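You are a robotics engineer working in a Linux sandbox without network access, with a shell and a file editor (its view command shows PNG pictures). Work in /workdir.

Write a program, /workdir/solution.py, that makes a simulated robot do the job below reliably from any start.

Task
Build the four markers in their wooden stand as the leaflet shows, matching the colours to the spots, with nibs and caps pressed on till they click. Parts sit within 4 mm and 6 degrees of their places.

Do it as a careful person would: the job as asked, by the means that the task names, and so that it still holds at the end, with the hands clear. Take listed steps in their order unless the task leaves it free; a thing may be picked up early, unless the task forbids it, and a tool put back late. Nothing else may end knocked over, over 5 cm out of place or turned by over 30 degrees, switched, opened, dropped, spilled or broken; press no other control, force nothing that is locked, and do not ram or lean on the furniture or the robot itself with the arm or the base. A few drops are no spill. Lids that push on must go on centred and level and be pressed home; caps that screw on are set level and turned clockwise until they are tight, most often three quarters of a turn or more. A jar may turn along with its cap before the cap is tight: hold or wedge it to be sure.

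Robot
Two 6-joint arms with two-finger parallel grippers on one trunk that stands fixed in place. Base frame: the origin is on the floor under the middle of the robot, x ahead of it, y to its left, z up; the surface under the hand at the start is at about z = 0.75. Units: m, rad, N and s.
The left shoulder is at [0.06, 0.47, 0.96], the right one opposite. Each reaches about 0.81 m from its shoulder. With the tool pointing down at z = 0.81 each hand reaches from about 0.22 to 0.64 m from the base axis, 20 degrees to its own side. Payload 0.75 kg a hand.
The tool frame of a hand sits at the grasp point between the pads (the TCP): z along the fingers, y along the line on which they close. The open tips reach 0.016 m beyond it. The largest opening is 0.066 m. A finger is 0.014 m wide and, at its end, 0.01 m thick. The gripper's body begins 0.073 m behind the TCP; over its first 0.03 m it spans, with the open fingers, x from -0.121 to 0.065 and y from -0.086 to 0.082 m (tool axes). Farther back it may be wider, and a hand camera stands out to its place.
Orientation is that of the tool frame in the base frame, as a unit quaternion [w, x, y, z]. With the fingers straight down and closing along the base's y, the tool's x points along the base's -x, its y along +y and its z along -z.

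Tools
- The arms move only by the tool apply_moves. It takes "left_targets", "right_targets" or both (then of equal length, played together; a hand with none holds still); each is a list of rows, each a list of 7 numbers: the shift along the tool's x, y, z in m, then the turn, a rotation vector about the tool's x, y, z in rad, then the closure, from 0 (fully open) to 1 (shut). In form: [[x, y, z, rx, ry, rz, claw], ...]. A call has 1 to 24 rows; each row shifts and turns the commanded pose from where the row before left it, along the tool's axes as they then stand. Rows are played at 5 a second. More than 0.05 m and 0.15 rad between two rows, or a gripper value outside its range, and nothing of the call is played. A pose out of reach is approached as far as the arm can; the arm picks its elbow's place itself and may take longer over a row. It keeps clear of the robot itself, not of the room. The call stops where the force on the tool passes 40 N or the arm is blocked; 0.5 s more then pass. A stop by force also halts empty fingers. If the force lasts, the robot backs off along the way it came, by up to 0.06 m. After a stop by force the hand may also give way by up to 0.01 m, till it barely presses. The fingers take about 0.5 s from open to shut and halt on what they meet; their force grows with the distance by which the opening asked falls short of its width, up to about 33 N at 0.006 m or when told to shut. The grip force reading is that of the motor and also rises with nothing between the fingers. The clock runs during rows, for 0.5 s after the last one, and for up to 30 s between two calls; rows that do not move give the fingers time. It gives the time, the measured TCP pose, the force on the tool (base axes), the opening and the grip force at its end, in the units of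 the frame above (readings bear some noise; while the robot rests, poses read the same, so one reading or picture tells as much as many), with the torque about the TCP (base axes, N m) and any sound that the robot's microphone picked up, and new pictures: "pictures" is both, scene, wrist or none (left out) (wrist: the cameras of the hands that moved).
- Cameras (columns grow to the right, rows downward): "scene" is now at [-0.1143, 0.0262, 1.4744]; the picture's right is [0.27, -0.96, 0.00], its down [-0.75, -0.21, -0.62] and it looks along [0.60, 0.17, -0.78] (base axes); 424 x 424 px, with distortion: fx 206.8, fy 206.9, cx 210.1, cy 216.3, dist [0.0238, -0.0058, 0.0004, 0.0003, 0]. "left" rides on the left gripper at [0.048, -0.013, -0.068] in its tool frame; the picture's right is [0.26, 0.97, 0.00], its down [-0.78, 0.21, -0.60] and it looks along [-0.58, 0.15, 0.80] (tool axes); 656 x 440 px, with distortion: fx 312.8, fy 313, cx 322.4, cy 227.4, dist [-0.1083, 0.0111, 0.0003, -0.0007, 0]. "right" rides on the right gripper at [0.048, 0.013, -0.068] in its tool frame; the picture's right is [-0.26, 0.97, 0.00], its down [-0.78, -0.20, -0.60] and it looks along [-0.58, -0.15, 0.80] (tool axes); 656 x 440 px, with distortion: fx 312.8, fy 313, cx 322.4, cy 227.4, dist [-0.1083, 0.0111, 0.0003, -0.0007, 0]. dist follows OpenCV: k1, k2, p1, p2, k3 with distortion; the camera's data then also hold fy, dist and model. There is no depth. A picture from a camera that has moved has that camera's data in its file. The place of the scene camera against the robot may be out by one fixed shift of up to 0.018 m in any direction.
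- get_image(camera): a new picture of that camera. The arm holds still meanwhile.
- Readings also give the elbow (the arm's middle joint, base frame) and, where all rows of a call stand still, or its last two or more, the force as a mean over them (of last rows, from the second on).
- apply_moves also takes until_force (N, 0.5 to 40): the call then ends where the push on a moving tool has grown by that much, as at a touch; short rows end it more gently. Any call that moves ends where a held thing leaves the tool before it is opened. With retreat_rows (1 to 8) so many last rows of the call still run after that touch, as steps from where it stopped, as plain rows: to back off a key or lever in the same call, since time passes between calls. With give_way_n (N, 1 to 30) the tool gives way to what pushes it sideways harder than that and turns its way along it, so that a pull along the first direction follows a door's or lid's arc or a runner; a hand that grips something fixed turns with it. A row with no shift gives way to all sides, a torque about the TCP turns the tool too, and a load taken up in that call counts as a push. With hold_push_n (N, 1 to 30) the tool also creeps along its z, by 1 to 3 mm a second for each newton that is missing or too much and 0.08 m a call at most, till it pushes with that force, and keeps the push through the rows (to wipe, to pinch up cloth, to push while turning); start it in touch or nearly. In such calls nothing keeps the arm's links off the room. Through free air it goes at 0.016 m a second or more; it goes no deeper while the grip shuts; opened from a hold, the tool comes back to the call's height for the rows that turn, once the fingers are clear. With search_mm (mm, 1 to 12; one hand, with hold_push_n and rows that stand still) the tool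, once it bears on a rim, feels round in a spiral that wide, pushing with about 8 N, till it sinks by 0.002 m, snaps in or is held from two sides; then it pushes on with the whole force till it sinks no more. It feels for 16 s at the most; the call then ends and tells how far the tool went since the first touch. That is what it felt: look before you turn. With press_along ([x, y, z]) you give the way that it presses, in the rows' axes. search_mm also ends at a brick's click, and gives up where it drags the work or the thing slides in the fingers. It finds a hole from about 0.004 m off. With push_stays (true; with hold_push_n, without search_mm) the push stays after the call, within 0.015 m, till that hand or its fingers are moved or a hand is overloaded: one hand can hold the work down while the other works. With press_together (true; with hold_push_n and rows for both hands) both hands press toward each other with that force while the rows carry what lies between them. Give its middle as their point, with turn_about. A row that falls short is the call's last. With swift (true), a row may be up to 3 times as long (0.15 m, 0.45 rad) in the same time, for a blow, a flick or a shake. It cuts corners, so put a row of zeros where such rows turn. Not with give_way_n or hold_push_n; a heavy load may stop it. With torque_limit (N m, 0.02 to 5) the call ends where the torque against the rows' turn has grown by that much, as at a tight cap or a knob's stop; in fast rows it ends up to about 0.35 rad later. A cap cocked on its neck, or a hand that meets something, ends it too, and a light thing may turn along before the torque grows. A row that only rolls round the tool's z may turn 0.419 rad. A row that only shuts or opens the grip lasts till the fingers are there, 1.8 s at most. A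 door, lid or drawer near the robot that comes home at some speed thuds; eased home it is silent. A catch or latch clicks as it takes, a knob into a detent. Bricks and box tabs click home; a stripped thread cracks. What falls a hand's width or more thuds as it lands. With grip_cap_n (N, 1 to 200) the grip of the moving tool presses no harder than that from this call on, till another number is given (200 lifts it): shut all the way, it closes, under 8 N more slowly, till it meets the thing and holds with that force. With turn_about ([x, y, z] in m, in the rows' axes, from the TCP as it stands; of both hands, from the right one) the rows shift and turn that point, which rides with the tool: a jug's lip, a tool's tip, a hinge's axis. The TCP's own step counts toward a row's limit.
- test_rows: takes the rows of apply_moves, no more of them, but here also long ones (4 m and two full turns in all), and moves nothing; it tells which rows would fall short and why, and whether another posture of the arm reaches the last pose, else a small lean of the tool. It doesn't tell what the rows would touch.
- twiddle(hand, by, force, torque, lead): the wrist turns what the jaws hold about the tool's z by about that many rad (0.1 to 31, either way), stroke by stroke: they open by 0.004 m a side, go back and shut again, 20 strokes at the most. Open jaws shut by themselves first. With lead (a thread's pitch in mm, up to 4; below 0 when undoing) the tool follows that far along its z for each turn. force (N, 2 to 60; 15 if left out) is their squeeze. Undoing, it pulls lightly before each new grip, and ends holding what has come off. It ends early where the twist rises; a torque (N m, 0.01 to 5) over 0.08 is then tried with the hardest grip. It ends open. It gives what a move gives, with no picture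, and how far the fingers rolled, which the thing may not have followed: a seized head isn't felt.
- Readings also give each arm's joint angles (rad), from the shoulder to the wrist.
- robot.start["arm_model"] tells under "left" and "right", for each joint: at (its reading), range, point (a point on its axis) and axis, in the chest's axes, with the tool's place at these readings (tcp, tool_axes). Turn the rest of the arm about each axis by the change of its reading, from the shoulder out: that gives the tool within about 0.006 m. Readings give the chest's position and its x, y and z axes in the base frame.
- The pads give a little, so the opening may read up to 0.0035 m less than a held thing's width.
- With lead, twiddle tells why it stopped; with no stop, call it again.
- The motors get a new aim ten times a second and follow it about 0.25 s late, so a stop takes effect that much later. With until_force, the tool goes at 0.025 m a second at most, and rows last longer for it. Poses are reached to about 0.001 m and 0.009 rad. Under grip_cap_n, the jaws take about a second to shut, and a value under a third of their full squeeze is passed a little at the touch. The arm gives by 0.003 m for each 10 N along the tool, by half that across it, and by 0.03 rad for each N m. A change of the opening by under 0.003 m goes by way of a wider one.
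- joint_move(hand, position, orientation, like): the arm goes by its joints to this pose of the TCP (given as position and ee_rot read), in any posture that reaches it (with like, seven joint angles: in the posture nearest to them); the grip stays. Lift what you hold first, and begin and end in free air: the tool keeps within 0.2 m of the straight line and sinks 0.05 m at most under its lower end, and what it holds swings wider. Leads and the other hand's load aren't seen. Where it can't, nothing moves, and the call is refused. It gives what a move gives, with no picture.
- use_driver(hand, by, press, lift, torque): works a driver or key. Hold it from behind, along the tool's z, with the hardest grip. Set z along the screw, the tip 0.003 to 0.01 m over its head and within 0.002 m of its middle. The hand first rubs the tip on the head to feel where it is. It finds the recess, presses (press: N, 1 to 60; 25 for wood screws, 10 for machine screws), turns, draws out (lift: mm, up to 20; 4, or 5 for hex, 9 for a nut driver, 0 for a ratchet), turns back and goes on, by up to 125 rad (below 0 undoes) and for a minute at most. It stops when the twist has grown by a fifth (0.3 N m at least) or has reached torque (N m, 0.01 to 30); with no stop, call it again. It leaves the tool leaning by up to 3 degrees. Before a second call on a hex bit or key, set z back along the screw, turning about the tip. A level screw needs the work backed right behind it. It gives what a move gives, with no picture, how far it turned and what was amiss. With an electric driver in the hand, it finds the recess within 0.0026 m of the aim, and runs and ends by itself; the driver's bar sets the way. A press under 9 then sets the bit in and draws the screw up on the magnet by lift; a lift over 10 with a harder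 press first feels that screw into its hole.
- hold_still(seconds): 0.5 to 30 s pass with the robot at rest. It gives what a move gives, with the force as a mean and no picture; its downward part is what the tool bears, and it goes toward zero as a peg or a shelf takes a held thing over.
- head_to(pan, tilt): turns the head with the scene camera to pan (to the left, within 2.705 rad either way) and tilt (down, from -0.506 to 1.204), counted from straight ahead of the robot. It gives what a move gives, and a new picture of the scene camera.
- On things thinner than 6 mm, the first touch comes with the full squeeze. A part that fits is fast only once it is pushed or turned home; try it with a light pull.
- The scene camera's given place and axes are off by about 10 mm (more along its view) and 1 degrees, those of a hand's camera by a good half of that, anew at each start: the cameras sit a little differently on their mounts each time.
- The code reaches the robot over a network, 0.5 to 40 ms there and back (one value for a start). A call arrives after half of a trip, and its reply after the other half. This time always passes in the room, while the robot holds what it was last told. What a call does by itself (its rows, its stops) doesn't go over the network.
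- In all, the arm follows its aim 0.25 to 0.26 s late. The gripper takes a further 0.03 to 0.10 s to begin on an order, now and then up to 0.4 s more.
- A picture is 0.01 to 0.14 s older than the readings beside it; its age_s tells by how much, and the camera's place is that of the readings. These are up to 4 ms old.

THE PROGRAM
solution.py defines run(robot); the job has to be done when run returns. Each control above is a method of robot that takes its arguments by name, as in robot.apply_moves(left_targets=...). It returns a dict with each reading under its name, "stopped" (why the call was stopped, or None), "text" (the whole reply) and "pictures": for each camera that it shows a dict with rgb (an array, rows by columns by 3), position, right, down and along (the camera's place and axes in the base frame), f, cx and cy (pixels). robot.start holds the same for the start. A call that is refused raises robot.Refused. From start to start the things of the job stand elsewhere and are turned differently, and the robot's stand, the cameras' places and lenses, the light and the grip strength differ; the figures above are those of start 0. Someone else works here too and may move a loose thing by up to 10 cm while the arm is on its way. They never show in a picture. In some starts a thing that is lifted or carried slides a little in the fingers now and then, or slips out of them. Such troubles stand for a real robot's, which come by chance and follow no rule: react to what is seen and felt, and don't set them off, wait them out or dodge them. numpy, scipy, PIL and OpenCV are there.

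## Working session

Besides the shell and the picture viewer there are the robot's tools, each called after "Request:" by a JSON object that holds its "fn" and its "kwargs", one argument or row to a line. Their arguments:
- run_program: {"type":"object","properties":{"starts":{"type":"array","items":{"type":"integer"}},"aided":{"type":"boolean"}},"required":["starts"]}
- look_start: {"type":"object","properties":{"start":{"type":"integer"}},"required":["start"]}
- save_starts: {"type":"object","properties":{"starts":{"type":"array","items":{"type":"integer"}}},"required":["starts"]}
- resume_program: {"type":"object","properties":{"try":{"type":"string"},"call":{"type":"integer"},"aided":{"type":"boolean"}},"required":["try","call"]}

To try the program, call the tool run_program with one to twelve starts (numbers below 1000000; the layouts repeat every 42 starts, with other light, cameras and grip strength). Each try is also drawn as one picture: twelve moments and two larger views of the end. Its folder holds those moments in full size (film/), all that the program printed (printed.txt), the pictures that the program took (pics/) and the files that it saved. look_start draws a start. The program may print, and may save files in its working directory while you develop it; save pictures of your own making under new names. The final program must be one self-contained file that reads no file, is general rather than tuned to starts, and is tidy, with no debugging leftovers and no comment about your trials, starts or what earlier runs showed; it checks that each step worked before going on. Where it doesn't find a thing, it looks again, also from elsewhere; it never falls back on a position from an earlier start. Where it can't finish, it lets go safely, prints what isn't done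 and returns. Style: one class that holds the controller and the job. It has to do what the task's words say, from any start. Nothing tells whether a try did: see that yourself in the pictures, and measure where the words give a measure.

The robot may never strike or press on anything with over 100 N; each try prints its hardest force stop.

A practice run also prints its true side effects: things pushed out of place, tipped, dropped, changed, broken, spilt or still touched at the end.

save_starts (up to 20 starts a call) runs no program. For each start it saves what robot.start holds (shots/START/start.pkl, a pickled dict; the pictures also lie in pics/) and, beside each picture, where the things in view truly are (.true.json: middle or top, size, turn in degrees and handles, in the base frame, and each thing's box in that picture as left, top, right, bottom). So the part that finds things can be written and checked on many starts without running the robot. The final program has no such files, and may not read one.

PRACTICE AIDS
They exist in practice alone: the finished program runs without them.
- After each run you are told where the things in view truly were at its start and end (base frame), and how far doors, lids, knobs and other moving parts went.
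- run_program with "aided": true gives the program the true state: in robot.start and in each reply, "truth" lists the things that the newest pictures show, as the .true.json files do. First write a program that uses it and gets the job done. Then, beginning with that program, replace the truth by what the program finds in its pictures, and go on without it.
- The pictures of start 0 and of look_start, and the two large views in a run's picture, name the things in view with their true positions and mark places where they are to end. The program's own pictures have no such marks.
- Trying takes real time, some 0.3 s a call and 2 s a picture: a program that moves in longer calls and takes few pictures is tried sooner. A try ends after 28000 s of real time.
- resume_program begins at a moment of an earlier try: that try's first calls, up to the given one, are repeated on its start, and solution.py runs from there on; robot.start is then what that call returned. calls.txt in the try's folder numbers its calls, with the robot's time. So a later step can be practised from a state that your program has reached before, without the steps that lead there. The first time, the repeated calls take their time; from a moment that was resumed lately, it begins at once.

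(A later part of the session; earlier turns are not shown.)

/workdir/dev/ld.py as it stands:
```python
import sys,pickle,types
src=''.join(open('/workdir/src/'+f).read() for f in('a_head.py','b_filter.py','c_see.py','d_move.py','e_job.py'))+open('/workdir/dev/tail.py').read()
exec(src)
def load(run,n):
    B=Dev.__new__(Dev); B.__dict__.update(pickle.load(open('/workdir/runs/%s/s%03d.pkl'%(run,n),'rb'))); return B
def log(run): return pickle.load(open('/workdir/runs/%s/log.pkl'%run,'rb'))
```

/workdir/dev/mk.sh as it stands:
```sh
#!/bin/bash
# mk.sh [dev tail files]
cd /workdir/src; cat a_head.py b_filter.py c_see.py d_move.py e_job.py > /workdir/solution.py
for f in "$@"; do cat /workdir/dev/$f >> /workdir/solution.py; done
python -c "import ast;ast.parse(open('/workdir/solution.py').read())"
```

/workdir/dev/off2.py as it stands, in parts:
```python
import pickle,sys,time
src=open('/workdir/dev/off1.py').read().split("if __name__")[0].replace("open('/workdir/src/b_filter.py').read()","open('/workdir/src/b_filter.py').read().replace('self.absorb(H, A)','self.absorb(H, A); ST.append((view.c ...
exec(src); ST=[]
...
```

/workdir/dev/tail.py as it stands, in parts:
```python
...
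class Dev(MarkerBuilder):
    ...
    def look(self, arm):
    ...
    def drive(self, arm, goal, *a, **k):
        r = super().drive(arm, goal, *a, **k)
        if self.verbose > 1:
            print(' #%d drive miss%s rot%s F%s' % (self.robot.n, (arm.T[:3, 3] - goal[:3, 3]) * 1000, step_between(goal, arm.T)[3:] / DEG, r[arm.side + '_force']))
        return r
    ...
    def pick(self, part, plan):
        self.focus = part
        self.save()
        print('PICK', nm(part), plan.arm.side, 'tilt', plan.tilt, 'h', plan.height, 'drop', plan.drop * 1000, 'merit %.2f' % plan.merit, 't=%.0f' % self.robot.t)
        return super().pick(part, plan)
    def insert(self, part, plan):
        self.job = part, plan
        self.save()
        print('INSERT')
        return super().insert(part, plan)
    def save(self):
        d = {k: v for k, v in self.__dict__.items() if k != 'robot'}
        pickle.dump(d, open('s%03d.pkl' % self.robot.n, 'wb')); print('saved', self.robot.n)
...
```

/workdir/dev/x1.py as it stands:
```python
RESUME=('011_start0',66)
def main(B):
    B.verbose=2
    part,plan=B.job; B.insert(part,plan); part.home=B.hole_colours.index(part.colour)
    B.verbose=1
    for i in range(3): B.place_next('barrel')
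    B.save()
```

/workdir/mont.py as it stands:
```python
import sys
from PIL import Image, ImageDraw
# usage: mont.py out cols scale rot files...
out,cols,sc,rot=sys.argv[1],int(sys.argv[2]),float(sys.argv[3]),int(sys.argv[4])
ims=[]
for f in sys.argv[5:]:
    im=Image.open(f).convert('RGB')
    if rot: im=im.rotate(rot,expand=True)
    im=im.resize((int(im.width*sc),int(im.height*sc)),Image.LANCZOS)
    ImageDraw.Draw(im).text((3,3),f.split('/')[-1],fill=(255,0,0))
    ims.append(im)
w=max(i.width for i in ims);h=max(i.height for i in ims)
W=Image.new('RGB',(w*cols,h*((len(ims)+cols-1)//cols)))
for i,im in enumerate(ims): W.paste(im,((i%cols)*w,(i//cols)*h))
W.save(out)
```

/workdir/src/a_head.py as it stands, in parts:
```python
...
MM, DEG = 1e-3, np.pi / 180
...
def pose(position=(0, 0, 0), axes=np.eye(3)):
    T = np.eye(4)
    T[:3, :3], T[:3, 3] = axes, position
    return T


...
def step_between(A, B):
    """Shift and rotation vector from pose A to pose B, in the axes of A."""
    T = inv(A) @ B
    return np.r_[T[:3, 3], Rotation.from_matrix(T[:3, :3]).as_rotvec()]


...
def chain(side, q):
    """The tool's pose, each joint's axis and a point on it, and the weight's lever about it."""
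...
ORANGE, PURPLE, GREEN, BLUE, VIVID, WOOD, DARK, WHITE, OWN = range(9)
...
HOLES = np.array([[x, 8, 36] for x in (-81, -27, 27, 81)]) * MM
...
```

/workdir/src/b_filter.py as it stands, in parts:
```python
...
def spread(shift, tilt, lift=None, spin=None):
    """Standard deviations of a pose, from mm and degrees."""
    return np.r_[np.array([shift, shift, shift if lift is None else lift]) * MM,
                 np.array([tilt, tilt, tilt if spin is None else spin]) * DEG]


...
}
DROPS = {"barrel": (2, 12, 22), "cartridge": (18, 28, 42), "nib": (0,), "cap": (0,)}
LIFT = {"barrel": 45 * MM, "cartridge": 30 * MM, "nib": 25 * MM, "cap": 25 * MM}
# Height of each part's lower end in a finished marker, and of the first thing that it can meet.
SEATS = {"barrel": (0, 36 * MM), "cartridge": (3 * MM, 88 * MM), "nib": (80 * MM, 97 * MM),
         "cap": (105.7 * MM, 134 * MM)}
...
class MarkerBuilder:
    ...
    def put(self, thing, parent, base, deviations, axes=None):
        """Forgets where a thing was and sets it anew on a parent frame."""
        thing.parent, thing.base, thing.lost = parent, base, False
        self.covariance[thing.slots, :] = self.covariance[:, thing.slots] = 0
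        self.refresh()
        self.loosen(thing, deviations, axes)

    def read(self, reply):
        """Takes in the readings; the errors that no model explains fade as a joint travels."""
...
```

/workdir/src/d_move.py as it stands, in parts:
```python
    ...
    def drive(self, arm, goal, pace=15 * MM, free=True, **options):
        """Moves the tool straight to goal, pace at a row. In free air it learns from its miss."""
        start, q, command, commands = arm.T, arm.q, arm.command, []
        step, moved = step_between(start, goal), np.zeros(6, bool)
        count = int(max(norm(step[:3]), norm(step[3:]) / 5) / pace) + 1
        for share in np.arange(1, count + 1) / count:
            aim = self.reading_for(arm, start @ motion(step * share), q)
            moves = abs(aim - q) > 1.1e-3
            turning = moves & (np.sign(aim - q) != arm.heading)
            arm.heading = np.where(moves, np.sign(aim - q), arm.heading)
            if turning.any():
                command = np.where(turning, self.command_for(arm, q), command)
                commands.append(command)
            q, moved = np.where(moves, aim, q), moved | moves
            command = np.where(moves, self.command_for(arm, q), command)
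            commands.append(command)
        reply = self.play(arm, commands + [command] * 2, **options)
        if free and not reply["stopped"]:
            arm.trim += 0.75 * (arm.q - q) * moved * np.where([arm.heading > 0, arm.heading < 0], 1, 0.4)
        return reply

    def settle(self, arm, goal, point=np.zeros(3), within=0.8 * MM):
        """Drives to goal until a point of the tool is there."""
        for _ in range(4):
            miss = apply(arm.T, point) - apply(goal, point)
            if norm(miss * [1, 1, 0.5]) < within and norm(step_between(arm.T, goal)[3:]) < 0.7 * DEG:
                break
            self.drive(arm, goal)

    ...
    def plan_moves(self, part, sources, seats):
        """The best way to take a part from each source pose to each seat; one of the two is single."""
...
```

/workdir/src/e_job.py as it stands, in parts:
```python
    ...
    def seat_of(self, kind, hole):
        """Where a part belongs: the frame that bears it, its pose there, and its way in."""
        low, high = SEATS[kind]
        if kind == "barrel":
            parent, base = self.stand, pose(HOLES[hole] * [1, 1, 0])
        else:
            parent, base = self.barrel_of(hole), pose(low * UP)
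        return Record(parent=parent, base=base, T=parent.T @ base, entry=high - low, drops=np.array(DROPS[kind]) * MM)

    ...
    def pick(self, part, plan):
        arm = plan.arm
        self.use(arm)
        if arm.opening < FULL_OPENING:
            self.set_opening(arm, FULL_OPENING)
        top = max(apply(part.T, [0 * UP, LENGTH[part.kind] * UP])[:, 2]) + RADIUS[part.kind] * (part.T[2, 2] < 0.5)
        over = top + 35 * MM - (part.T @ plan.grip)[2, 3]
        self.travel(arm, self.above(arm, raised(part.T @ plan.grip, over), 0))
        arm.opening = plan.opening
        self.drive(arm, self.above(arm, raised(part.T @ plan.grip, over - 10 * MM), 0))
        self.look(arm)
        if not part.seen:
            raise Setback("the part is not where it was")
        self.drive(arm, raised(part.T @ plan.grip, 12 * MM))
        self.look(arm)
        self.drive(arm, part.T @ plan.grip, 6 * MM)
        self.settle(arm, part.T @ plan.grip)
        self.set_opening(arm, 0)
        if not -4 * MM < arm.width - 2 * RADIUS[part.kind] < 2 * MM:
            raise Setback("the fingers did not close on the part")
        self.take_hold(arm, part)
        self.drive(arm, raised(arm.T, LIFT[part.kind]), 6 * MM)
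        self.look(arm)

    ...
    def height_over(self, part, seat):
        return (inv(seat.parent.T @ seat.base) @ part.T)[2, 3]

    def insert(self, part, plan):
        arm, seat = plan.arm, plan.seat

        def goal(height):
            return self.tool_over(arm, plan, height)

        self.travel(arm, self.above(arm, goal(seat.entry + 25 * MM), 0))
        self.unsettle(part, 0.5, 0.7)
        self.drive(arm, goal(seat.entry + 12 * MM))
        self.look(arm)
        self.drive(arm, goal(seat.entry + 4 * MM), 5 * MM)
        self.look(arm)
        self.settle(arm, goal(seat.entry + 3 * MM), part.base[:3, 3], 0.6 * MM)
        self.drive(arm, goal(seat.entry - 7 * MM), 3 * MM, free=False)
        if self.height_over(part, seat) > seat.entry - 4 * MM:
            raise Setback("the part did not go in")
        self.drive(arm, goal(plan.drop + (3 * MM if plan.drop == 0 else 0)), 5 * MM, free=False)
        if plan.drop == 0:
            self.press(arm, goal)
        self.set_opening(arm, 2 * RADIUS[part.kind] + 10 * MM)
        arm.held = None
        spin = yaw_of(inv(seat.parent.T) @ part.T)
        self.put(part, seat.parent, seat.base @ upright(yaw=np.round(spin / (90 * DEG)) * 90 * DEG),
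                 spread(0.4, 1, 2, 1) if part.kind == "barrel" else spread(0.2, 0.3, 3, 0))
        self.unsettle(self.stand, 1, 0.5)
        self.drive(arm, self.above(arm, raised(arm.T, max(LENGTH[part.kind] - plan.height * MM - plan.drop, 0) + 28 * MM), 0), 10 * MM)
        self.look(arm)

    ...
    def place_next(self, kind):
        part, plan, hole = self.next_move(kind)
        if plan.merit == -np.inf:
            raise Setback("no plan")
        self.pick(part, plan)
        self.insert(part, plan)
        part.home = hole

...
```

Request:
{"fn": "resume_program", "kwargs": {
  "try": "011_start0",
  "call": 66
}}

```text
start 0: the program ran to its end; ended at 191 s after 83 calls; force stops 0; side effects: refill orange barrel is still touched; refill orange barrel does not stay where it was left; picture: runs/014_start0/film.png
truly, at the start (base frame, m): marker stand middle [0.46, 0.142, 0.768], turned 144.0 degrees; orange marker barrel middle [0.462, 0.368, 0.775], turned -89.0 degrees; orange ink cartridge middle [0.52, -0.055, 0.802], turned -90.0 degrees; purple marker barrel middle [0.462, 0.473, 0.775], turned -87.0 degrees; purple ink cartridge middle [0.52, -0.155, 0.802], turned -90.0 degrees; green marker barrel middle [0.46, 0.325, 0.775], turned -86.0 degrees; green ink cartridge middle [0.52, -0.005, 0.802], turned -90.0 degrees; blue marker barrel middle [0.464, 0.409, 0.775], turned -87.0 degrees; blue ink cartridge middle [0.52, -0.105, 0.802], turned -90.0 degrees; marker nib middle [0.46, -0.005, 0.797], turned -90.0 degrees; orange round cap middle [0.4, -0.155, 0.789], turned -90.0 degrees; marker nib middle [0.46, -0.055, 0.797], turned -90.0 degrees; purple round cap middle [0.4, -0.105, 0.789], turned -90.0 degrees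; marker nib middle [0.46, -0.105, 0.797], turned -90.0 degrees; green round cap middle [0.4, -0.055, 0.789], turned -90.0 degrees; marker nib middle [0.46, -0.155, 0.797], turned -90.0 degrees
truly, at the end (base frame, m): marker stand middle [0.46, 0.143, 0.768], turned 144.0 degrees; orange marker barrel middle [0.516, 0.113, 0.861], turned -127.0 degrees; orange ink cartridge middle [0.52, -0.055, 0.802], turned -90.0 degrees; purple marker barrel middle [0.462, 0.473, 0.775], turned -87.0 degrees; purple ink cartridge middle [0.52, -0.155, 0.802], turned -90.0 degrees; green marker barrel middle [0.46, 0.325, 0.775], turned -86.0 degrees; green ink cartridge middle [0.52, -0.005, 0.802], turned -90.0 degrees; blue marker barrel middle [0.464, 0.409, 0.775], turned -87.0 degrees; blue ink cartridge middle [0.52, -0.105, 0.802], turned -90.0 degrees; marker nib middle [0.46, -0.005, 0.797], turned -90.0 degrees; orange round cap middle [0.4, -0.155, 0.789], turned -90.0 degrees; marker nib middle [0.46, -0.055, 0.797], turned -90.0 degrees; purple round cap middle [0.4, -0.105, 0.789], turned -90.0 degrees; marker nib middle [0.46, -0.105, 0.797], turned -90.0 degrees; green round cap middle [0.4, -0.055, 0.789], turned -90.0 degrees; marker nib middle [0.46, -0.155, 0.797], turned -90.0 degrees
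 #67 drive miss[1.7 0.3 -0.8] rot[-0.2 -0.0 -0.2] F[-2.8, 0.7, -6.6]
t=191 calls=149 cpu=2
```

```bash
cd /workdir/dev; python - <<'E'
from ld import *
O=pickle.load(open('../runs/014_start0/out.pkl','rb'))
for i,(m,c,q,p,r,t) in enumerate(O):
    if i<40 or i%2==0: print(m,np.round((q-c)*1000).astype(int),(np.array(p)-chain('left',q).T[:3,3])*1000,'z%.0f'%(p[2]*1000), q*1000 if 12<i<18 else '')
E
```

```text
0 [ 0 37 -5 -2  2 -3] [0.7 0.7 -0.2] z936 
0 [-3 30 -7 -9  0  8] [1.0 0.7 0.8] z936 
0 [-3 22 -9 -1  1  1] [0.6 0.0 -1.3] z932 
0 [ 0 15 -7  6 -2 -2] [-1.3 1.2 -0.6] z931 
0 [ 0  9 -6  5 -2 -3] [0.4 0.0 0.4] z929 
0 [ -1   9  -4 -10  -3   8] [-0.4 -0.1 0.2] z922 
0 [-1  3 -1 -1  1  2] [-0.6 -0.2 0.6] z917 
0 [-4  4  0 -1 -2  0] [-0.7 0.8 -1.2] z908 
0 [-3  5 -1  0  0  1] [-0.4 0.3 -0.2] z902 
0 [-1  5 -1  7 -1 -4] [-0.9 -0.1 1.0] z898 
0 [ -2   4   0 -13  -4  11] [-1.9 -0.2 -0.1] z890 
0 [ -5   9  -2 -14  -2  11] [-0.0 -0.0 0.6] z883 
0 [ -3   8  -6 -10  -1   6] [-0.7 -0.3 -0.1] z878 
0 [-2  8 -4 -7 -2  3] [-1.8 -0.5 -0.1] z871 [-675.0 506.0 1939.0 -278.0 -408.0 230.0]
0 [-2  8 -2 -7 -2  3] [0.3 0.5 -0.3] z870 [-675.0 506.0 1941.0 -278.0 -408.0 230.0]
0 [-2  8 -2 -7 -2  3] [0.1 0.8 -0.8] z870 [-675.0 506.0 1941.0 -278.0 -408.0 230.0]
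0 [-2  8  0 -7 -1  3] [-0.5 -0.2 0.4] z870 [-675.0 506.0 1943.0 -278.0 -407.0 230.0]
0 [ 1 15  3 -2  4  1] [-0.2 0.3 1.1] z871 [-675.0 506.0 1943.0 -276.0 -405.0 225.0]
0 [ 2 23  7 -7  7  8] [-0.3 0.1 1.2] z871 
0 [ 3 30 11 -4  7  5] [-0.6 -0.4 -0.2] z870 
0 [ 1 36 13 -7  4  8] [-0.1 1.0 -0.2] z873 
0 [ 0 43 13 -7  7  6] [0.6 1.3 -0.3] z874 
0 [  0  44  10 -16  10  16] [0.2 -0.3 0.5] z881 
0 [ -1  46  11 -12   3  12] [-0.4 -0.1 1.2] z888 
0 [ 2 44 11 -9  9 10] [0.2 1.2 0.2] z893 
0 [  0  45   7 -16   5  15] [-0.5 0.0 -0.5] z900 
0 [  1  45   9 -17  10  18] [-1.5 0.7 0.4] z906 
0 [ 3 45  8  0 11  7] [0.6 -0.5 0.3] z912 
0 [ -1  46  11 -19  11  13] [0.2 0.2 -0.5] z916 
0 [ 0 46 13 -9  3  6] [0.1 -0.5 1.4] z925 
0 [ -1  43  15 -17   6  16] [0.1 1.4 -1.0] z929 
0 [ -1  43  15 -17   6  16] [0.9 0.7 0.7] z931 
0 [ -1  42  13 -17   5  16] [-0.7 0.9 0.1] z932 
0 [ -2  42  13 -17   5  16] [0.6 -0.4 1.9] z934 
0 [ -5  34   8 -22   2  16] [0.5 -0.4 2.0] z934 
0 [-1 27  4 -7 -1  3] [-1.3 0.2 0.7] z933 
0 [ -4  19   1 -12  -4   8] [-1.3 0.4 0.6] z933 
0 [ -6  12  -2 -11  -4   7] [0.9 1.1 1.3] z933 
0 [-3  5 -2 -6 -2  2] [0.2 1.6 -0.0] z929 
0 [-1  5 -1  0 -3 -1] [-0.3 -0.4 0.8] z923 
1 [-2  4 -1  4 -4 -4] [-0.2 1.3 0.4] z917 
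1 [-3  5 -2 -9  0  6] [1.1 0.7 1.3] z904 
1 [-4  6 -3 -4 -4  2] [0.8 0.7 0.2] z891 
1 [-3  6 -3  5 -5 -4] [-0.9 0.6 -0.3] z878 
1 [ 0  5 -4  4  0 -7] [-0.3 -0.2 0.7] z867 
1 [  1   3  -4  12  -1 -13] [-0.8 -0.7 0.9] z856 
1 [ -5 -11 -12   5  -7 -12] [-0.7 -0.4 1.0] z856 
1 [ -8 -18 -16  -2 -12  -8] [-0.9 -0.2 -0.5] z855 
1 [ -8 -18 -16  -2 -12  -6] [-0.8 0.1 -0.5] z855 
1 [-2 -4 -6  2 -6  0] [-0.4 0.3 0.1] z855 
1 [  2  11   0 -14   0  15] [-0.9 0.5 -0.2] z855 
1 [ 5 26  8  4  6  0] [0.5 0.1 0.2] z856 
1 [ 4 41 12 -2 11  6] [-1.0 -1.0 1.2] z858 
1 [ 3 49 11 -7  6  8] [-0.8 0.9 0.5] z866 
1 [ 2 48 14 -9  3 11] [1.0 -1.0 0.5] z879 
1 [ 2 47 15 -7  2 12] [0.5 -0.4 0.1] z891 
1 [ 1 47 13 -7  2 12] [-0.9 0.6 1.0] z893 
1 [-2 37  9 -5  1  0] [0.3 -0.2 1.8] z894 
1 [-1 22 -1  2  0 -3] [-0.4 -0.4 -1.0] z892 
1 [-4  7 -2 -6 -2  5] [-1.0 0.9 -0.4] z889 
```

```bash
cd /workdir/dev; python - <<'E'
from ld import *
O=pickle.load(open('../runs/014_start0/out.pkl','rb'))
for rng in (range(6,14),range(22,31),range(40,50)):
    lag=np.mean([O[i][2]-O[i][1] for i in rng],0)
    E=np.array([ (lambda A,Bq:np.r_[(Bq[:3,3]-A[:3,3])*1000,step_between(A,Bq)[3:]*1000])(chain('left',O[i][1]+lag).T,chain('left',O[i][2]).T) for i in rng])
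    print(lag*1000); print(E); print('sd',E.std(0))
E
```

```text
[-3.1 5.9 -1.8 -4.7 -1.2 3.6]
[[0.2 0.5 0.8 0.7 0.1 1.0]
 [-0.9 -0.6 0.6 2.7 -1.2 0.3]
 [-0.6 -0.4 -0.2 2.6 1.3 1.9]
 [-0.1 0.0 0.3 3.3 -0.7 2.4]
 [0.3 1.2 0.4 -4.4 -1.3 -0.4]
 [-0.6 -0.3 -1.8 -1.7 3.3 0.3]
 [0.8 -0.4 -0.2 -1.5 -0.4 -2.4]
 [0.9 0.0 -0.1 -1.5 -1.0 -3.1]]
sd [0.6 0.6 0.8 2.6 1.5 1.8]
[-0.1 45.0 10.6 -12.6 7.8 12.4]
[[-0.0 -0.1 0.4 -0.3 1.0 0.4]
 [-0.2 -0.6 -0.1 0.4 -2.8 0.9]
 [0.3 0.5 0.4 0.4 0.2 0.1]
 [1.1 -0.7 1.7 -1.3 -5.7 -0.8]
 [0.6 0.2 0.3 -1.6 0.7 1.1]
 [0.6 -0.1 0.2 3.6 0.5 4.8]
 [-0.7 0.0 -1.6 -0.8 5.6 -4.5]
 [-0.5 0.1 -1.0 0.6 -0.7 -2.5]
 [-1.1 0.5 -0.4 -1.1 1.3 0.4]]
sd [0.7 0.4 0.9 1.5 2.9 2.4]
[-2.7 5.8 -2.5 1.0 -2.6 -1.3]
[[-0.2 0.1 0.5 0.7 -1.4 -0.2]
 [0.5 0.5 0.1 1.3 -1.4 3.6]
 [-0.2 0.5 -0.7 -2.7 3.8 -1.6]
 [-0.1 0.2 -1.0 -2.2 3.2 -2.7]
 [-0.3 -0.5 -0.1 -0.7 -0.4 -0.6]
 [-0.4 -0.2 -0.4 0.6 0.8 0.6]
 [-0.2 -0.6 0.1 1.7 -1.9 1.2]
 [-0.0 -0.3 0.2 1.8 -1.5 2.6]
 [0.9 0.5 0.4 -0.2 0.3 -4.4]
 [0.1 -0.3 0.7 -0.5 -1.6 1.6]]
sd [0.4 0.4 0.5 1.5 2.0 2.3]
```

```bash
cd /workdir; python - <<'E'
s=open('src/d_move.py').read()
s=s.replace("arm.trim += 0.75 *","arm.trim += 0.5 *")
open('src/d_move.py','w').write(s)
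s=open('src/e_job.py').read()
s=s.replace('''        self.drive(arm, goal(seat.entry + 4 * MM), 5 * MM)
        self.look(arm)
        self.settle(arm, goal(seat.entry + 3 * MM), part.base[:3, 3], 0.6 * MM)
        self.drive(arm, goal(seat.entry - 7 * MM), 3 * MM, free=False)
        if self.height_over(part, seat) > seat.entry - 4 * MM:
''','''        self.drive(arm, goal(seat.entry + 7 * MM), 5 * MM)
        self.look(arm)
        self.drive(arm, goal(seat.entry + 3 * MM), 5 * MM)
        self.drive(arm, goal(seat.entry - 7 * MM), 3 * MM, free=False)
        if self.height_over(part, seat) > seat.entry - 3 * MM:
''')
s=s.replace("        self.settle(arm, part.T @ plan.grip)\n","")
open('src/e_job.py','w').write(s)
E
sed -i 's/    B.verbose=1//' dev/x1.py; dev/mk.sh tail.py x1.py
```

```text
(no output)
```

Request:
{"fn": "resume_program", "kwargs": {
  "try": "011_start0",
  "call": 66,
  "aided": true
}}

```text
start 0: the program ran to its end; ended at 260 s after 98 calls; force stops 0; side effects: none; picture: runs/015_start0/film.png
truly, at the start (base frame, m): marker stand middle [0.46, 0.142, 0.768], turned 144.0 degrees; orange marker barrel middle [0.462, 0.368, 0.775], turned -89.0 degrees; orange ink cartridge middle [0.52, -0.055, 0.802], turned -90.0 degrees; purple marker barrel middle [0.462, 0.473, 0.775], turned -87.0 degrees; purple ink cartridge middle [0.52, -0.155, 0.802], turned -90.0 degrees; green marker barrel middle [0.46, 0.325, 0.775], turned -86.0 degrees; green ink cartridge middle [0.52, -0.005, 0.802], turned -90.0 degrees; blue marker barrel middle [0.464, 0.409, 0.775], turned -87.0 degrees; blue ink cartridge middle [0.52, -0.105, 0.802], turned -90.0 degrees; marker nib middle [0.46, -0.005, 0.797], turned -90.0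 degrees; orange round cap middle [0.4, -0.155, 0.789], turned -90.0 degrees; marker nib middle [0.46, -0.055, 0.797], turned -90.0 degrees; purple round cap middle [0.4, -0.105, 0.789], turned -90.0 degrees; marker nib middle [0.46, -0.105, 0.797], turned -90.0 degrees; green round cap middle [0.4, -0.055, 0.789], turned -90.0 degrees; marker nib middle [0.46, -0.155, 0.797], turned -90.0 degrees
truly, at the end (base frame, m): marker stand middle [0.465, 0.14, 0.768], turned 144.0 degrees; orange marker barrel middle [0.526, 0.085, 0.802], turned -126.0 degrees; orange ink cartridge middle [0.52, -0.055, 0.802], turned -90.0 degrees; purple marker barrel middle [0.483, 0.117, 0.802], turned -126.0 degrees; purple ink cartridge middle [0.52, -0.155, 0.802], turned -90.0 degrees; green marker barrel middle [0.439, 0.149, 0.802], turned -126.0 degrees; green ink cartridge middle [0.52, -0.005, 0.802], turned -90.0 degrees; blue marker barrel middle [0.396, 0.182, 0.802], turned -125.0 degrees; blue ink cartridge middle [0.52, -0.105, 0.802], turned -90.0 degrees; marker nib middle [0.46, -0.005, 0.797], turned -90.0 degrees; orange round cap middle [0.4, -0.155, 0.789], turned -90.0 degrees; marker nib middle [0.46, -0.055, 0.797], turned -90.0 degrees; purple round cap middle [0.4, -0.105, 0.789], turned -90.0 degrees; marker nib middle [0.46, -0.105, 0.797], turned -90.0 degrees; green round cap middle [0.4, -0.055, 0.789], turned -90.0 degrees; marker nib middle [0.46, -0.155, 0.797], turned -90.0 degrees
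 e[-1.3 3.1 0.5] z47 t1 sh0.59 stan e[-1.7 3.3 -0.1] z0 t0
 #129 drive miss[-0.1 -1.2 1.7] rot[-0.1 -0.0 0.4] F[1.7, -2.6, 5.8]
 #130 look l jump[-0.1 0.3 -0.5] miss ['orbarr', 'pubarr'] grbarr e[-1.3 2.7 0.1] z44 t1 sh0.63 stan e[-1.6 3.3 -0.1] z0 t0
 #131 drive miss[0.1 0.0 -0.6] rot[0.3 -0.2 -0.1] F[1.9, -2.8, 5.3]
 #132 drive miss[0.1 0.7 0.2] rot[-0.1 -0.0 0.2] F[-5.7, 6.7, 5.2]
 #133 drive miss[1.1 -1.5 5.5] rot[0.0 -1.0 -0.3] F[-8.6, 8.9, 12.6]
 #134 opening 30.0 -> 30.0 F0.1
 #135 drive miss[-0.6 2.5 -1.6] rot[-0.4 0.2 0.1] F[6.7, -5.7, -9.2]
 #136 look l jump[-0.0 -0.1 0.1] miss [] grbarr e[-1.6 3.8 -0.4] z8 t0 sh0.8 stan e[-1.7 4.0 -0.0] z0 t0
saved 136
PICK blbarr left tilt 60 h 58 drop 2.0 merit 1.07 t=216
 #137 opening 66.0 -> 65.9 F0.1
 #138 drive miss[-0.5 0.2 -0.9] rot[0.1 0.1 0.1] F[-2.9, -0.7, -9.3]
 #141 drive miss[0.6 0.8 -2.9] rot[-0.1 -0.0 0.3] F[4.1, -0.6, 3.8]
 #142 drive miss[-0.2 -0.2 0.1] rot[0.1 0.2 -0.3] F[4.1, 0.2, 4.0]
 #143 look l jump[0.5 0.2 0.4] miss [] blbarr e[-1.5 3.7 -0.4] z-19 t90 sh0.82 stan e[-1.7 3.9 -0.1] z0 t0
 #144 drive miss[0.1 0.0 0.6] rot[0.1 0.1 -0.1] F[-0.8, 0.8, 4.0]
 #145 look l jump[-0.3 -0.3 0.1] miss [] blbarr e[-1.5 3.7 -0.4] z-19 t90 sh0.81 stan e[-1.7 4.0 -0.1] z0 t0
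 #146 drive miss[-0.9 -0.1 0.9] rot[-0.2 0.4 0.2] F[-5.9, 0.3, 5.6]
 #147 opening 0.0 -> 18.8 F32.9
 #148 drive miss[-0.2 -0.8 1.6] rot[-0.1 0.0 0.0] F[-0.5, -0.4, -8.4]
 #149 look l jump[0.0 0.0 -0.0] miss [] blbarr e[-2.2 3.3 -0.2] z27 t90 sh0.83 stan e[-1.7 4.0 -0.1] z0 t0
saved 149
INSERT
 #150 drive miss[-0.5 -1.6 0.1] rot[0.2 -0.1 0.1] F[-3.0, 0.4, -7.4]
 #154 drive miss[-1.0 -3.7 0.6] rot[0.1 0.0 0.3] F[1.9, -3.0, 7.1]
 #155 drive miss[-0.8 -2.2 -1.2] rot[0.4 -0.0 0.0] F[1.3, -2.9, 7.4]
 #156 look l jump[-0.0 -0.0 0.1] miss [] blbarr e[-1.9 3.2 0.7] z46 t1 sh0.69 stan e[-1.4 3.8 -0.0] z0 t0
 #157 drive miss[0.1 0.6 -0.1] rot[-0.0 -0.1 -0.3] F[2.8, -1.9, 6.0]
 #158 look l jump[-0.1 -0.2 -0.5] miss ['orbarr', 'pubarr', 'grbarr'] blbarr e[-1.9 2.8 0.4] z42 t0 sh0.69 stan e[-1.2 3.8 -0.0] z0 t0
 #159 drive miss[1.0 0.8 1.1] rot[-0.3 -0.1 -0.2] F[-5.4, 6.4, 7.0]
 #160 drive miss[0.9 0.2 0.9] rot[0.4 -0.1 0.0] F[-7.4, 5.2, 6.9]
 #161 drive miss[2.9 1.6 5.8] rot[-0.5 -0.7 -0.8] F[-10.0, 8.6, 14.5]
 #162 opening 30.0 -> 29.8 F0.0
 #163 drive miss[-1.2 1.4 -2.2] rot[-0.1 0.3 0.3] F[6.1, -6.3, -10.6]
 #164 look l jump[-0.2 0.2 -0.6] miss [] blbarr e[-1.6 2.4 -0.2] z8 t0 sh0.73 stan e[-1.3 3.1 -0.0] z0 t0
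saved 164
t=260 calls=164 cpu=18
```

```bash
cd /workdir; head -62 runs/015_start0/printed.txt | cut -c1-170; python - <<'E'
import pickle
L=pickle.load(open('runs/015_start0/log.pkl','rb')); p=None
for n,name,k,m in L:
    for t in m.get('truth',[]):
        if t['name']=='marker stand' and t['centre']!=p: p=t['centre']; print(n,name,p,t['yaw'])
E
```

```text
saved 66
INSERT
 #67 drive miss[3.1 0.5 -0.0] rot[-0.4 0.3 -0.2] F[-2.5, 0.3, -6.7]
 #70 drive miss[-0.4 -2.4 -2.1] rot[0.1 -0.1 0.1] F[-8.5, 8.4, 6.1]
 #71 drive miss[0.4 -0.6 0.5] rot[0.2 -0.2 0.2] F[1.9, -3.1, 3.9]
 #72 look l jump[0.4 -0.8 -0.9] miss [] orbarr e[-0.8 2.9 0.7] z47 t0 sh0.73 stan e[-1.1 3.2 -0.1] z0 t0
 #73 drive miss[1.4 0.3 1.6] rot[-0.3 -0.1 -0.4] F[2.4, -2.9, 3.9]
 #74 look l jump[-0.0 -0.0 -0.4] miss [] orbarr e[-0.5 2.8 0.2] z44 t0 sh0.73 stan e[-1.1 3.2 -0.1] z0 t0
 #75 drive miss[0.1 1.5 0.9] rot[-0.4 -0.3 -0.3] F[3.1, -0.8, 4.4]
 #76 drive miss[-0.1 0.2 1.8] rot[0.5 -0.0 -0.1] F[-6.8, 5.6, 6.7]
 #77 drive miss[-0.6 1.4 1.2] rot[0.3 0.1 0.3] F[-6.9, 5.6, 6.7]
 #78 opening 30.0 -> 29.8 F0.1
 #79 drive miss[-2.2 -1.1 0.7] rot[0.2 0.2 0.1] F[10.0, -7.5, -9.1]
 #80 look l jump[-0.2 -0.1 -0.2] miss [] orbarr e[0.1 2.9 -0.2] z8 t0 sh0.64 stan e[-0.1 2.3 -0.1] z0 t0
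saved 80
PICK pubarr left tilt 60 h 69 drop 2.0 merit 1.08 t=131
 #81 opening 66.0 -> 66.1 F0.0
 #82 drive miss[-1.8 1.5 -0.5] rot[0.1 0.1 0.3] F[-1.7, 1.9, -8.4]
 #86 drive miss[-0.0 0.4 -0.7] rot[-0.1 0.1 0.2] F[5.4, 0.2, 5.3]
 #87 drive miss[-0.2 -1.0 -1.5] rot[0.3 0.3 -0.1] F[3.7, -0.2, 3.9]
 #88 look l jump[0.5 0.0 0.7] miss [] pubarr e[-2.5 2.7 -0.5] z-19 t90 sh0.81 stan e[-0.2 2.2 -0.1] z0 t0
 #89 drive miss[0.3 0.7 1.1] rot[-0.2 -0.0 -0.1] F[1.0, -0.6, 5.1]
 #90 look l jump[-0.5 0.1 -0.2] miss [] pubarr e[-2.3 2.7 -0.5] z-19 t90 sh0.8 stan e[-0.1 2.2 -0.1] z0 t0
 #91 drive miss[-0.3 0.2 0.8] rot[0.2 -0.2 -0.1] F[4.2, -0.1, 5.1]
 #92 opening 0.0 -> 18.6 F32.8
 #93 drive miss[0.3 0.5 -0.8] rot[0.2 -0.0 -0.1] F[-0.1, 0.2, -6.8]
 #94 look l jump[0.3 -0.5 0.3] miss [] pubarr e[-1.8 3.1 -0.7] z25 t90 sh0.8 stan e[-0.2 2.3 -0.1] z0 t0
saved 94
INSERT
 #95 drive miss[-1.7 0.7 0.3] rot[-0.1 0.3 -0.0] F[-2.0, 0.2, -8.3]
 #98 drive miss[-2.4 -0.8 1.9] rot[-0.0 0.1 -0.1] F[2.8, -2.3, 6.5]
 #99 drive miss[-1.8 -0.8 -1.7] rot[0.2 0.1 0.1] F[0.8, -2.0, 5.9]
 #100 look l jump[-0.1 0.3 -0.5] miss [] pubarr e[-1.4 2.6 0.7] z45 t1 sh0.66 stan e[-0.6 2.8 -0.1] z0 t0
 #101 drive miss[-0.5 0.4 -0.8] rot[-0.1 0.0 0.1] F[2.0, -2.6, 6.7]
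 #102 look l jump[-0.4 -0.3 -0.3] miss ['orbarr'] pubarr e[-1.2 2.8 0.8] z41 t1 sh0.66 stan e[-0.6 3.0 -0.1] z0 t0
 #103 drive miss[-0.9 0.3 -0.7] rot[0.1 0.2 0.3] F[-8.1, 7.2, 4.5]
 #104 drive miss[1.0 -0.5 -0.6] rot[-0.1 -0.1 -0.2] F[-6.3, 5.7, 4.7]
 #105 drive miss[2.1 -2.7 5.9] rot[0.2 -0.9 -0.0] F[-11.4, 8.2, 12.7]
 #106 opening 30.0 -> 29.8 F0.1
 #107 drive miss[0.5 -1.4 0.6] rot[0.3 -0.2 0.4] F[8.2, -8.8, -8.0]
 #108 look l jump[0.3 0.6 -0.7] miss [] pubarr e[-1.7 3.8 -0.3] z8 t0 sh0.8 stan e[-1.7 3.3 -0.1] z0 t0
saved 108
PICK grbarr left tilt 60 h 69 drop 2.0 merit 1.01 t=173
 #109 opening 66.0 -> 65.8 F0.0
 #110 drive miss[-0.8 -0.8 0.6] rot[0.3 0.0 -0.2] F[-2.2, -0.2, -8.4]
 #113 drive miss[-0.6 0.3 -0.5] rot[-0.3 -0.0 0.1] F[4.9, -1.9, 4.8]
 #114 drive miss[0.0 -0.5 0.5] rot[0.1 -0.1 0.1] F[1.8, -0.9, 3.9]
 #115 look l jump[0.2 -0.0 0.4] miss [] grbarr e[-1.8 3.7 -0.2] z-19 t90 sh0.79 stan e[-1.8 3.4 -0.1] z0 t0
 #116 drive miss[-0.4 0.5 -0.1] rot[0.1 0.1 0.0] F[4.4, -0.7, 4.3]
 #117 look l jump[-0.2 -0.3 0.1] miss [] grbarr e[-1.9 3.7 -0.2] z-19 t90 sh0.77 stan e[-1.8 3.4 -0.1] z0 t0
 #118 drive miss[-1.5 0.4 0.3] rot[-0.1 0.4 0.0] F[-4.1, 1.1, 7.6]
 #119 opening 0.0 -> 18.9 F33.7
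 #120 drive miss[0.7 1.1 1.6] rot[-0.3 -0.2 -0.4] F[2.9, 0.2, -7.9]
 #121 look l jump[0.0 -0.1 0.2] miss [] grbarr e[-1.3 3.6 0.2] z27 t90 sh0.76 stan e[-1.8 3.4 -0.1] z0 t0
saved 121
INSERT
 #122 drive miss[-0.8 -1.8 4.3] rot[0.3 -0.0 -0.0] F[-5.7, 2.0, -7.7]
 #126 drive miss[-0.6 -1.4 -0.6] rot[0.2 -0.0 -0.1] F[2.4, -1.8, 6.2]
 #127 drive miss[0.3 -0.9 0.7] rot[-0.1 0.1 0.1] F[2.8, -0.5, 5.3]
 #128 look l jump[-0.5 0.5 -1.1] miss ['orbarr', 'pubarr'] grbarr e[-1.3 3.1 0.5] z47 t1 sh0.59 stan e[-1.7 3.3 -0.1] z0 t0
 #129 drive miss[-0.1 -1.2 1.7] rot[-0.1 -0.0 0.4] F[1.7, -2.6, 5.8]
 #130 look l jump[-0.1 0.3 -0.5] miss ['orbarr', 'pubarr'] grbarr e[-1.3 2.7 0.1] z44 t1 sh0.63 stan e[-1.6 3.3 -0.1] z0 t0
67 apply_moves [0.46, 0.142, 0.768] 144.0
76 apply_moves [0.46, 0.143, 0.768] 144.0
77 apply_moves [0.459, 0.143, 0.768] 144.0
105 apply_moves [0.462, 0.141, 0.768] 144.0
133 apply_moves [0.463, 0.14, 0.768] 144.0
134 apply_moves [0.463, 0.139, 0.768] 144.0
160 apply_moves [0.464, 0.139, 0.768] 144.0
161 apply_moves [0.465, 0.14, 0.768] 144.0
```

```bash
cd /workdir; python - <<'E'
s=open('src/b_filter.py').read()
s=s.replace('"barrel": (0, 36 * MM)','"barrel": (8 * MM, 36 * MM)').replace('"barrel": (2, 12, 22)','"barrel": (1, 8, 16)')
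open('src/b_filter.py','w').write(s)
s=open('src/e_job.py').read()
s=s.replace("pose(HOLES[hole] * [1, 1, 0])","pose([*HOLES[hole, :2], low])")
open('src/e_job.py','w').write(s)
E
cat > dev/x1.py <<'E'
RESUME=('015_start0',164)
def main(B):
    B.verbose=2
    for p in B.parts[:4]:
        s=B.seat_of('barrel',p.home); B.put(p,s.parent,s.base,spread(.4,1,.3,1))
    B.place_next('cartridge')
    B.verbose=1
    for i in range(3): B.place_next('cartridge')
    B.save()
E
dev/mk.sh tail.py x1.py
```

```text
(no output)
```

Request:
{"fn": "resume_program", "kwargs": {
  "try": "015_start0",
  "call": 164,
  "aided": true
}}

```text
start 0: the program ran to its end; ended at 359 s after 69 calls; force stops 0; side effects: refill purple ink is still touched; picture: runs/016_start0/film.png
truly, at the start (base frame, m): marker stand middle [0.46, 0.142, 0.768], turned 144.0 degrees; orange marker barrel middle [0.462, 0.368, 0.775], turned -89.0 degrees; orange ink cartridge middle [0.52, -0.055, 0.802], turned -90.0 degrees; purple marker barrel middle [0.462, 0.473, 0.775], turned -87.0 degrees; purple ink cartridge middle [0.52, -0.155, 0.802], turned -90.0 degrees; green marker barrel middle [0.46, 0.325, 0.775], turned -86.0 degrees; green ink cartridge middle [0.52, -0.005, 0.802], turned -90.0 degrees; blue marker barrel middle [0.464, 0.409, 0.775], turned -87.0 degrees; blue ink cartridge middle [0.52, -0.105, 0.802], turned -90.0 degrees; marker nib middle [0.46, -0.005, 0.797], turned -90.0 degrees; orange round cap middle [0.4, -0.155, 0.789], turned -90.0 degrees; marker nib middle [0.46, -0.055, 0.797], turned -90.0 degrees; purple round cap middle [0.4, -0.105, 0.789], turned -90.0 degrees; marker nib middle [0.46, -0.105, 0.797], turned -90.0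 degrees; green round cap middle [0.4, -0.055, 0.789], turned -90.0 degrees; marker nib middle [0.46, -0.155, 0.797], turned -90.0 degrees
truly, at the end (base frame, m): marker stand middle [0.466, 0.139, 0.768], turned 144.0 degrees; orange marker barrel middle [0.526, 0.086, 0.802], turned -126.0 degrees; orange ink cartridge middle [0.526, 0.086, 0.813], turned -64.0 degrees; purple marker barrel middle [0.484, 0.118, 0.802], turned -127.0 degrees; purple ink cartridge middle [0.489, 0.12, 0.893], turned -128.0 degrees; green marker barrel middle [0.439, 0.149, 0.802], turned -126.0 degrees; blue marker barrel middle [0.396, 0.181, 0.802], turned -126.0 degrees; blue ink cartridge middle [0.52, -0.105, 0.802], turned -90.0 degrees; marker nib middle [0.46, -0.005, 0.797], turned -90.0 degrees; orange round cap middle [0.4, -0.155, 0.789], turned -90.0 degrees; marker nib middle [0.46, -0.055, 0.797], turned -90.0 degrees; purple round cap middle [0.4, -0.105, 0.789], turned -90.0 degrees; marker nib middle [0.46, -0.105, 0.797], turned -90.0 degrees; green round cap middle [0.4, -0.055, 0.789], turned -90.0 degrees; marker nib middle [0.46, -0.155, 0.797], turned -90.0 degrees; blue round cap middle [0.4, -0.005, 0.789], turned -90.0 degrees
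3] F[-8.5, 7.3, -1.3]
 #183 look l jump[0.3 0.0 0.5] miss [] grcart e[-1.4 2.8 1.4] z103 t3 sh0.55 stan e[-1.9 3.3 -0.1] z0 t0
 #184 drive miss[1.0 0.0 0.5] rot[0.0 -0.1 -0.2] F[3.1, -1.5, 5.0]
 #185 drive miss[0.2 -0.1 -0.0] rot[0.1 -0.0 -0.3] F[3.1, -2.0, 5.7]
 #186 drive miss[-0.0 -0.3 3.0] rot[0.1 -0.5 0.2] F[3.5, -2.9, 6.1]
 #187 opening 20.0 -> 19.9 F0.1
 #188 drive miss[-0.3 -0.1 -1.8] rot[0.1 -0.2 0.1] F[-1.7, 1.4, -9.3]
 #189 look l jump[-0.8 0.1 -0.8] miss [] grcart e[-0.4 2.3 -1.7] z16 t0 sh0.74 stan e[-2.1 3.6 -0.0] z0 t0
saved 189
PICK orcart left tilt 45 h 84 drop 28.0 merit 1.42 t=298
 #193 look l jump[-0.8 -0.5 -0.7] miss [] orcart e[-0.8 3.2 0.0] z5 t0 sh0.89 stan e[-2.2 3.5 -0.1] z0 t0
 #195 look l jump[0.5 -0.1 1.1] miss [] orcart e[-0.8 3.2 0.0] z5 t0 sh0.83 stan e[-2.2 3.6 -0.0] z0 t0
 #199 look l jump[-0.3 -0.5 0.3] miss [] orcart e[-1.5 1.4 0.4] z34 t0 sh0.79 stan e[-2.2 3.5 -0.0] z0 t0
saved 199
INSERT
 #203 look l jump[-0.0 -0.0 0.0] miss [] orcart e[-1.1 2.1 0.4] z108 t1 sh0.73 stan e[-2.2 3.5 -0.0] z0 t0
 #205 look l jump[-0.0 -0.0 0.0] miss [] orcart e[-0.4 3.5 -0.3] z103 t2 sh0.69 stan e[-2.2 3.5 -0.0] z0 t0
 #211 look l jump[-0.6 -0.6 -0.0] miss [] orcart e[-1.1 1.9 -0.6] z16 t0 sh0.82 stan e[-2.0 3.3 -0.1] z0 t0
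saved 211
PICK pucart right tilt 55 h 84 drop 28.0 merit 1.20 t=328
 #217 look r jump[-1.2 1.0 -1.5] miss [] pucart e[-0.3 1.3 1.0] z5 t0 sh0.88 stan e[-1.6 3.3 -0.1] z0 t0
 #219 look r jump[-0.4 0.3 -0.5] miss [] pucart e[-0.2 1.9 0.5] z5 t0 sh0.84 stan e[-1.6 3.5 -0.1] z0 t0
 #223 look r jump[0.1 0.0 -0.3] miss [] pucart e[0.3 2.4 0.5] z35 t0 sh0.74 stan e[-1.6 3.4 -0.1] z0 t0
saved 223
INSERT
 #229 look r jump[0.0 -0.0 0.0] miss [] pucart e[-4.0 2.0 -0.3] z109 t1 sh0.72 stan e[-1.6 3.4 -0.1] z0 t0
 #231 look r jump[0.0 -0.0 0.0] miss [] pucart e[-3.9 1.2 -0.4] z104 t1 sh0.72 stan e[-1.6 3.4 -0.1] z0 t0
Traceback (most recent call last):
  File "solution.py", line 1206, in run
    try: main(B)
         ~~~~^^^
  File "solution.py", line 1216, in main
    for i in range(3): B.place_next('cartridge')
                       ~~~~~~~~~~~~^^^^^^^^^^^^^
  File "solution.py", line 1106, in place_next
    self.insert(part, plan)
    ~~~~~~~~~~~^^^^^^^^^^^^
  File "solution.py", line 1193, in insert
    return super().insert(part, plan)
           ~~~~~~~~~~~~~~^^^^^^^^^^^^
  File "solution.py", line 1072, in insert
    raise Setback("the part did not go in")
<run_path>.Setback: the part did not go in

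t=359 calls=233 cpu=17
```

```bash
cd /workdir; head -22 runs/016_start0/printed.txt | cut -c1-170; python mont.py /tmp/m.png 2 .5 0 runs/016_start0/o183.jpg runs/016_start0/o205.jpg runs/016_start0/o229.jpg runs/016_start0/o189.jpg
```

```text
saved 164
PICK grcart left tilt 25 h 84 drop 28.0 merit 1.67 t=0
 #165 opening 66.0 -> 66.0 F0.2
 #166 drive miss[-1.9 -0.0 0.5] rot[0.1 0.1 -0.2] F[-0.5, 0.0, -10.9]
 #169 drive miss[-2.1 -0.2 -3.5] rot[0.2 0.3 0.3] F[5.8, -6.1, 4.7]
 #170 drive miss[0.8 1.8 0.3] rot[-0.2 0.1 -0.1] F[-4.0, 4.2, 2.9]
 #171 look l jump[-0.8 -0.3 -0.5] miss [] grcart e[-0.8 3.2 0.0] z5 t0 sh0.83 stan e[-1.9 3.5 -0.1] z0 t0
 #172 drive miss[1.9 -2.1 1.2] rot[0.2 -0.2 -0.3] F[3.9, -5.1, 5.5]
 #173 look l jump[0.4 0.2 0.0] miss [] grcart e[-0.8 3.2 0.0] z5 t0 sh0.82 stan e[-2.0 3.4 -0.1] z0 t0
 #174 drive miss[1.4 1.3 1.0] rot[-0.1 -0.3 0.0] F[20.5, -20.8, -2.7]
 #175 opening 0.0 -> 8.8 F33.1
 #176 drive miss[0.3 0.8 -0.4] rot[0.1 0.3 0.2] F[-0.7, -0.5, -7.2]
 #177 look l jump[-0.7 -0.3 -0.9] miss [] grcart e[0.1 2.4 0.1] z34 t0 sh0.61 stan e[-2.0 3.3 -0.1] z0 t0
saved 177
INSERT
 #178 drive miss[0.3 1.1 0.8] rot[-0.3 -0.1 -0.0] F[-20.8, 21.5, -5.4]
 #180 drive miss[0.9 -1.0 -0.7] rot[-0.0 -0.1 -0.0] F[-1.2, 3.5, 1.4]
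 #181 look l jump[-0.4 1.2 -0.2] miss [] grcart e[-1.3 2.4 0.4] z107 t1 sh0.56 stan e[-1.9 3.3 -0.1] z0 t0
 #182 drive miss[0.0 -0.7 0.8] rot[0.3 0.2 0.3] F[-8.5, 7.3, -1.3]
 #183 look l jump[0.3 0.0 0.5] miss [] grcart e[-1.4 2.8 1.4] z103 t3 sh0.55 stan e[-1.9 3.3 -0.1] z0 t0
 #184 drive miss[1.0 0.0 0.5] rot[0.0 -0.1 -0.2] F[3.1, -1.5, 5.0]
 #185 drive miss[0.2 -0.1 -0.0] rot[0.1 -0.0 -0.3] F[3.1, -2.0, 5.7]
```

View /tmp/m.png

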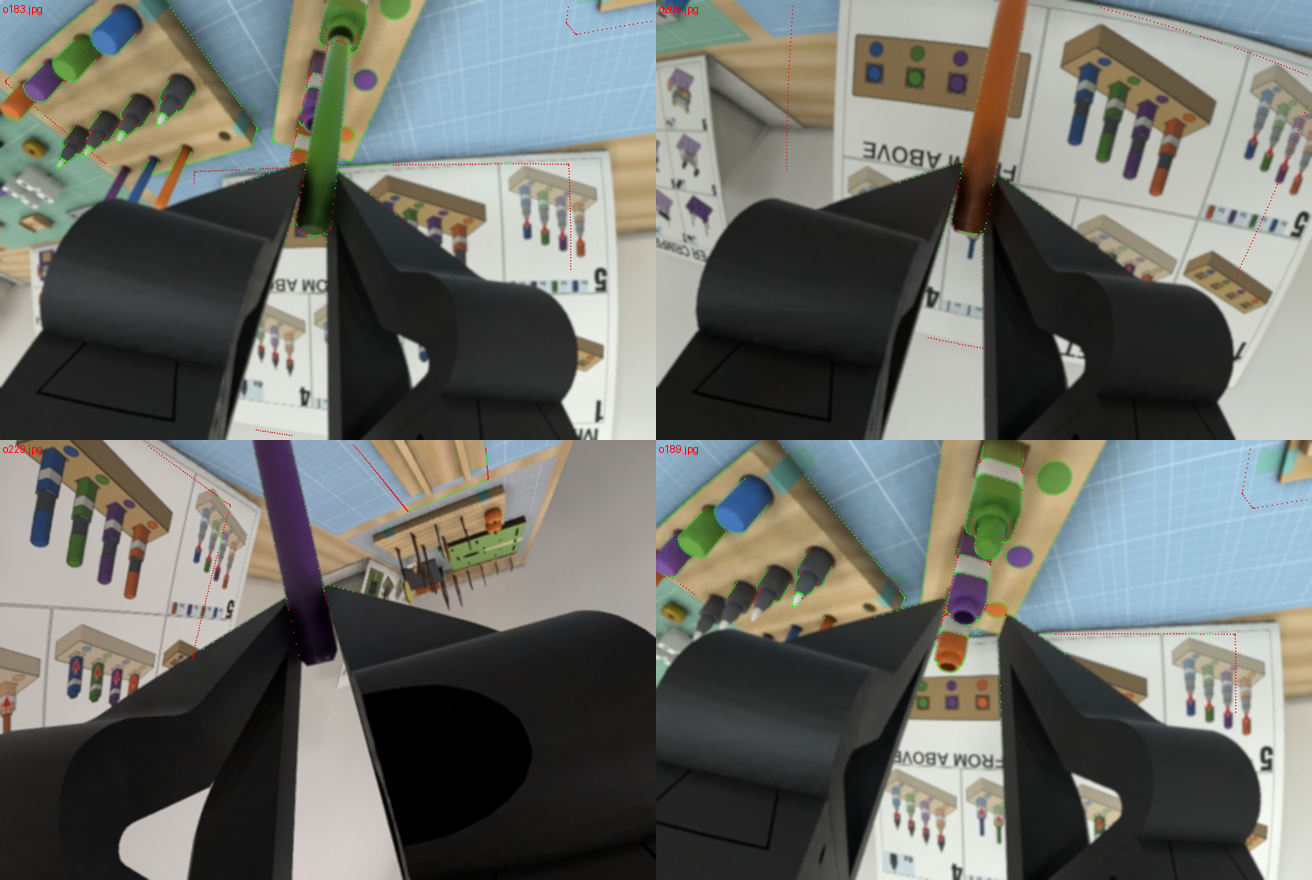

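```bash
cd /workdir; python - <<'E'
s=open('src/b_filter.py').read()
s=s.replace('"cartridge": (3 * MM, 88 * MM), "nib": (80 * MM, 97 * MM)','"cartridge": (8 * MM, 88 * MM), "nib": (80 * MM, 102 * MM)')
open('src/b_filter.py','w').write(s)
E
cat > dev/x1.py <<'E'
RESUME=('016_start0',211)
def press(B,arm,goal):
    part=arm.held; seat=B.job[1].seat
    for h in np.arange(1.5,-26,-1.5):
        r=B.drive(arm,goal(h*MM),3*MM,free=False)
        print('   cmd %.1f is %.1f'%(h,B.height_over(part,seat)*1000),r[arm.side+'_force'],r[arm.side+'_ft_torque'],'w%.1f'%(arm.width*1000))
        if 'click' in r['text'] or r['stopped']: break
    B.look(arm)
    B.drive(arm,goal(0),3*MM,free=False)
    B.look(arm)
Dev.press=press
def main(B):
    B.verbose=1
    for p in B.parts:
        if p.kind=='cartridge' and p.home is not None:
            s=B.seat_of('cartridge',p.home); B.put(p,s.parent,s.base,spread(.2,.3,.3,0))
    hole=B.hole_colours.index(GREEN)
    for kind in('nib','cap'):
        parts=[p for p in B.parts if p.kind==kind and p.colour in(DARK,GREEN)]
        plan,part=max([(B.plan_moves(p,p.T[None],[B.seat_of(kind,hole)])[0],p) for p in parts],key=lambda x:x[0].merit)
        B.pick(part,plan); B.insert(part,plan); part.home=hole
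    B.save()
E
dev/mk.sh tail.py x1.py
```

```text
(no output)
```

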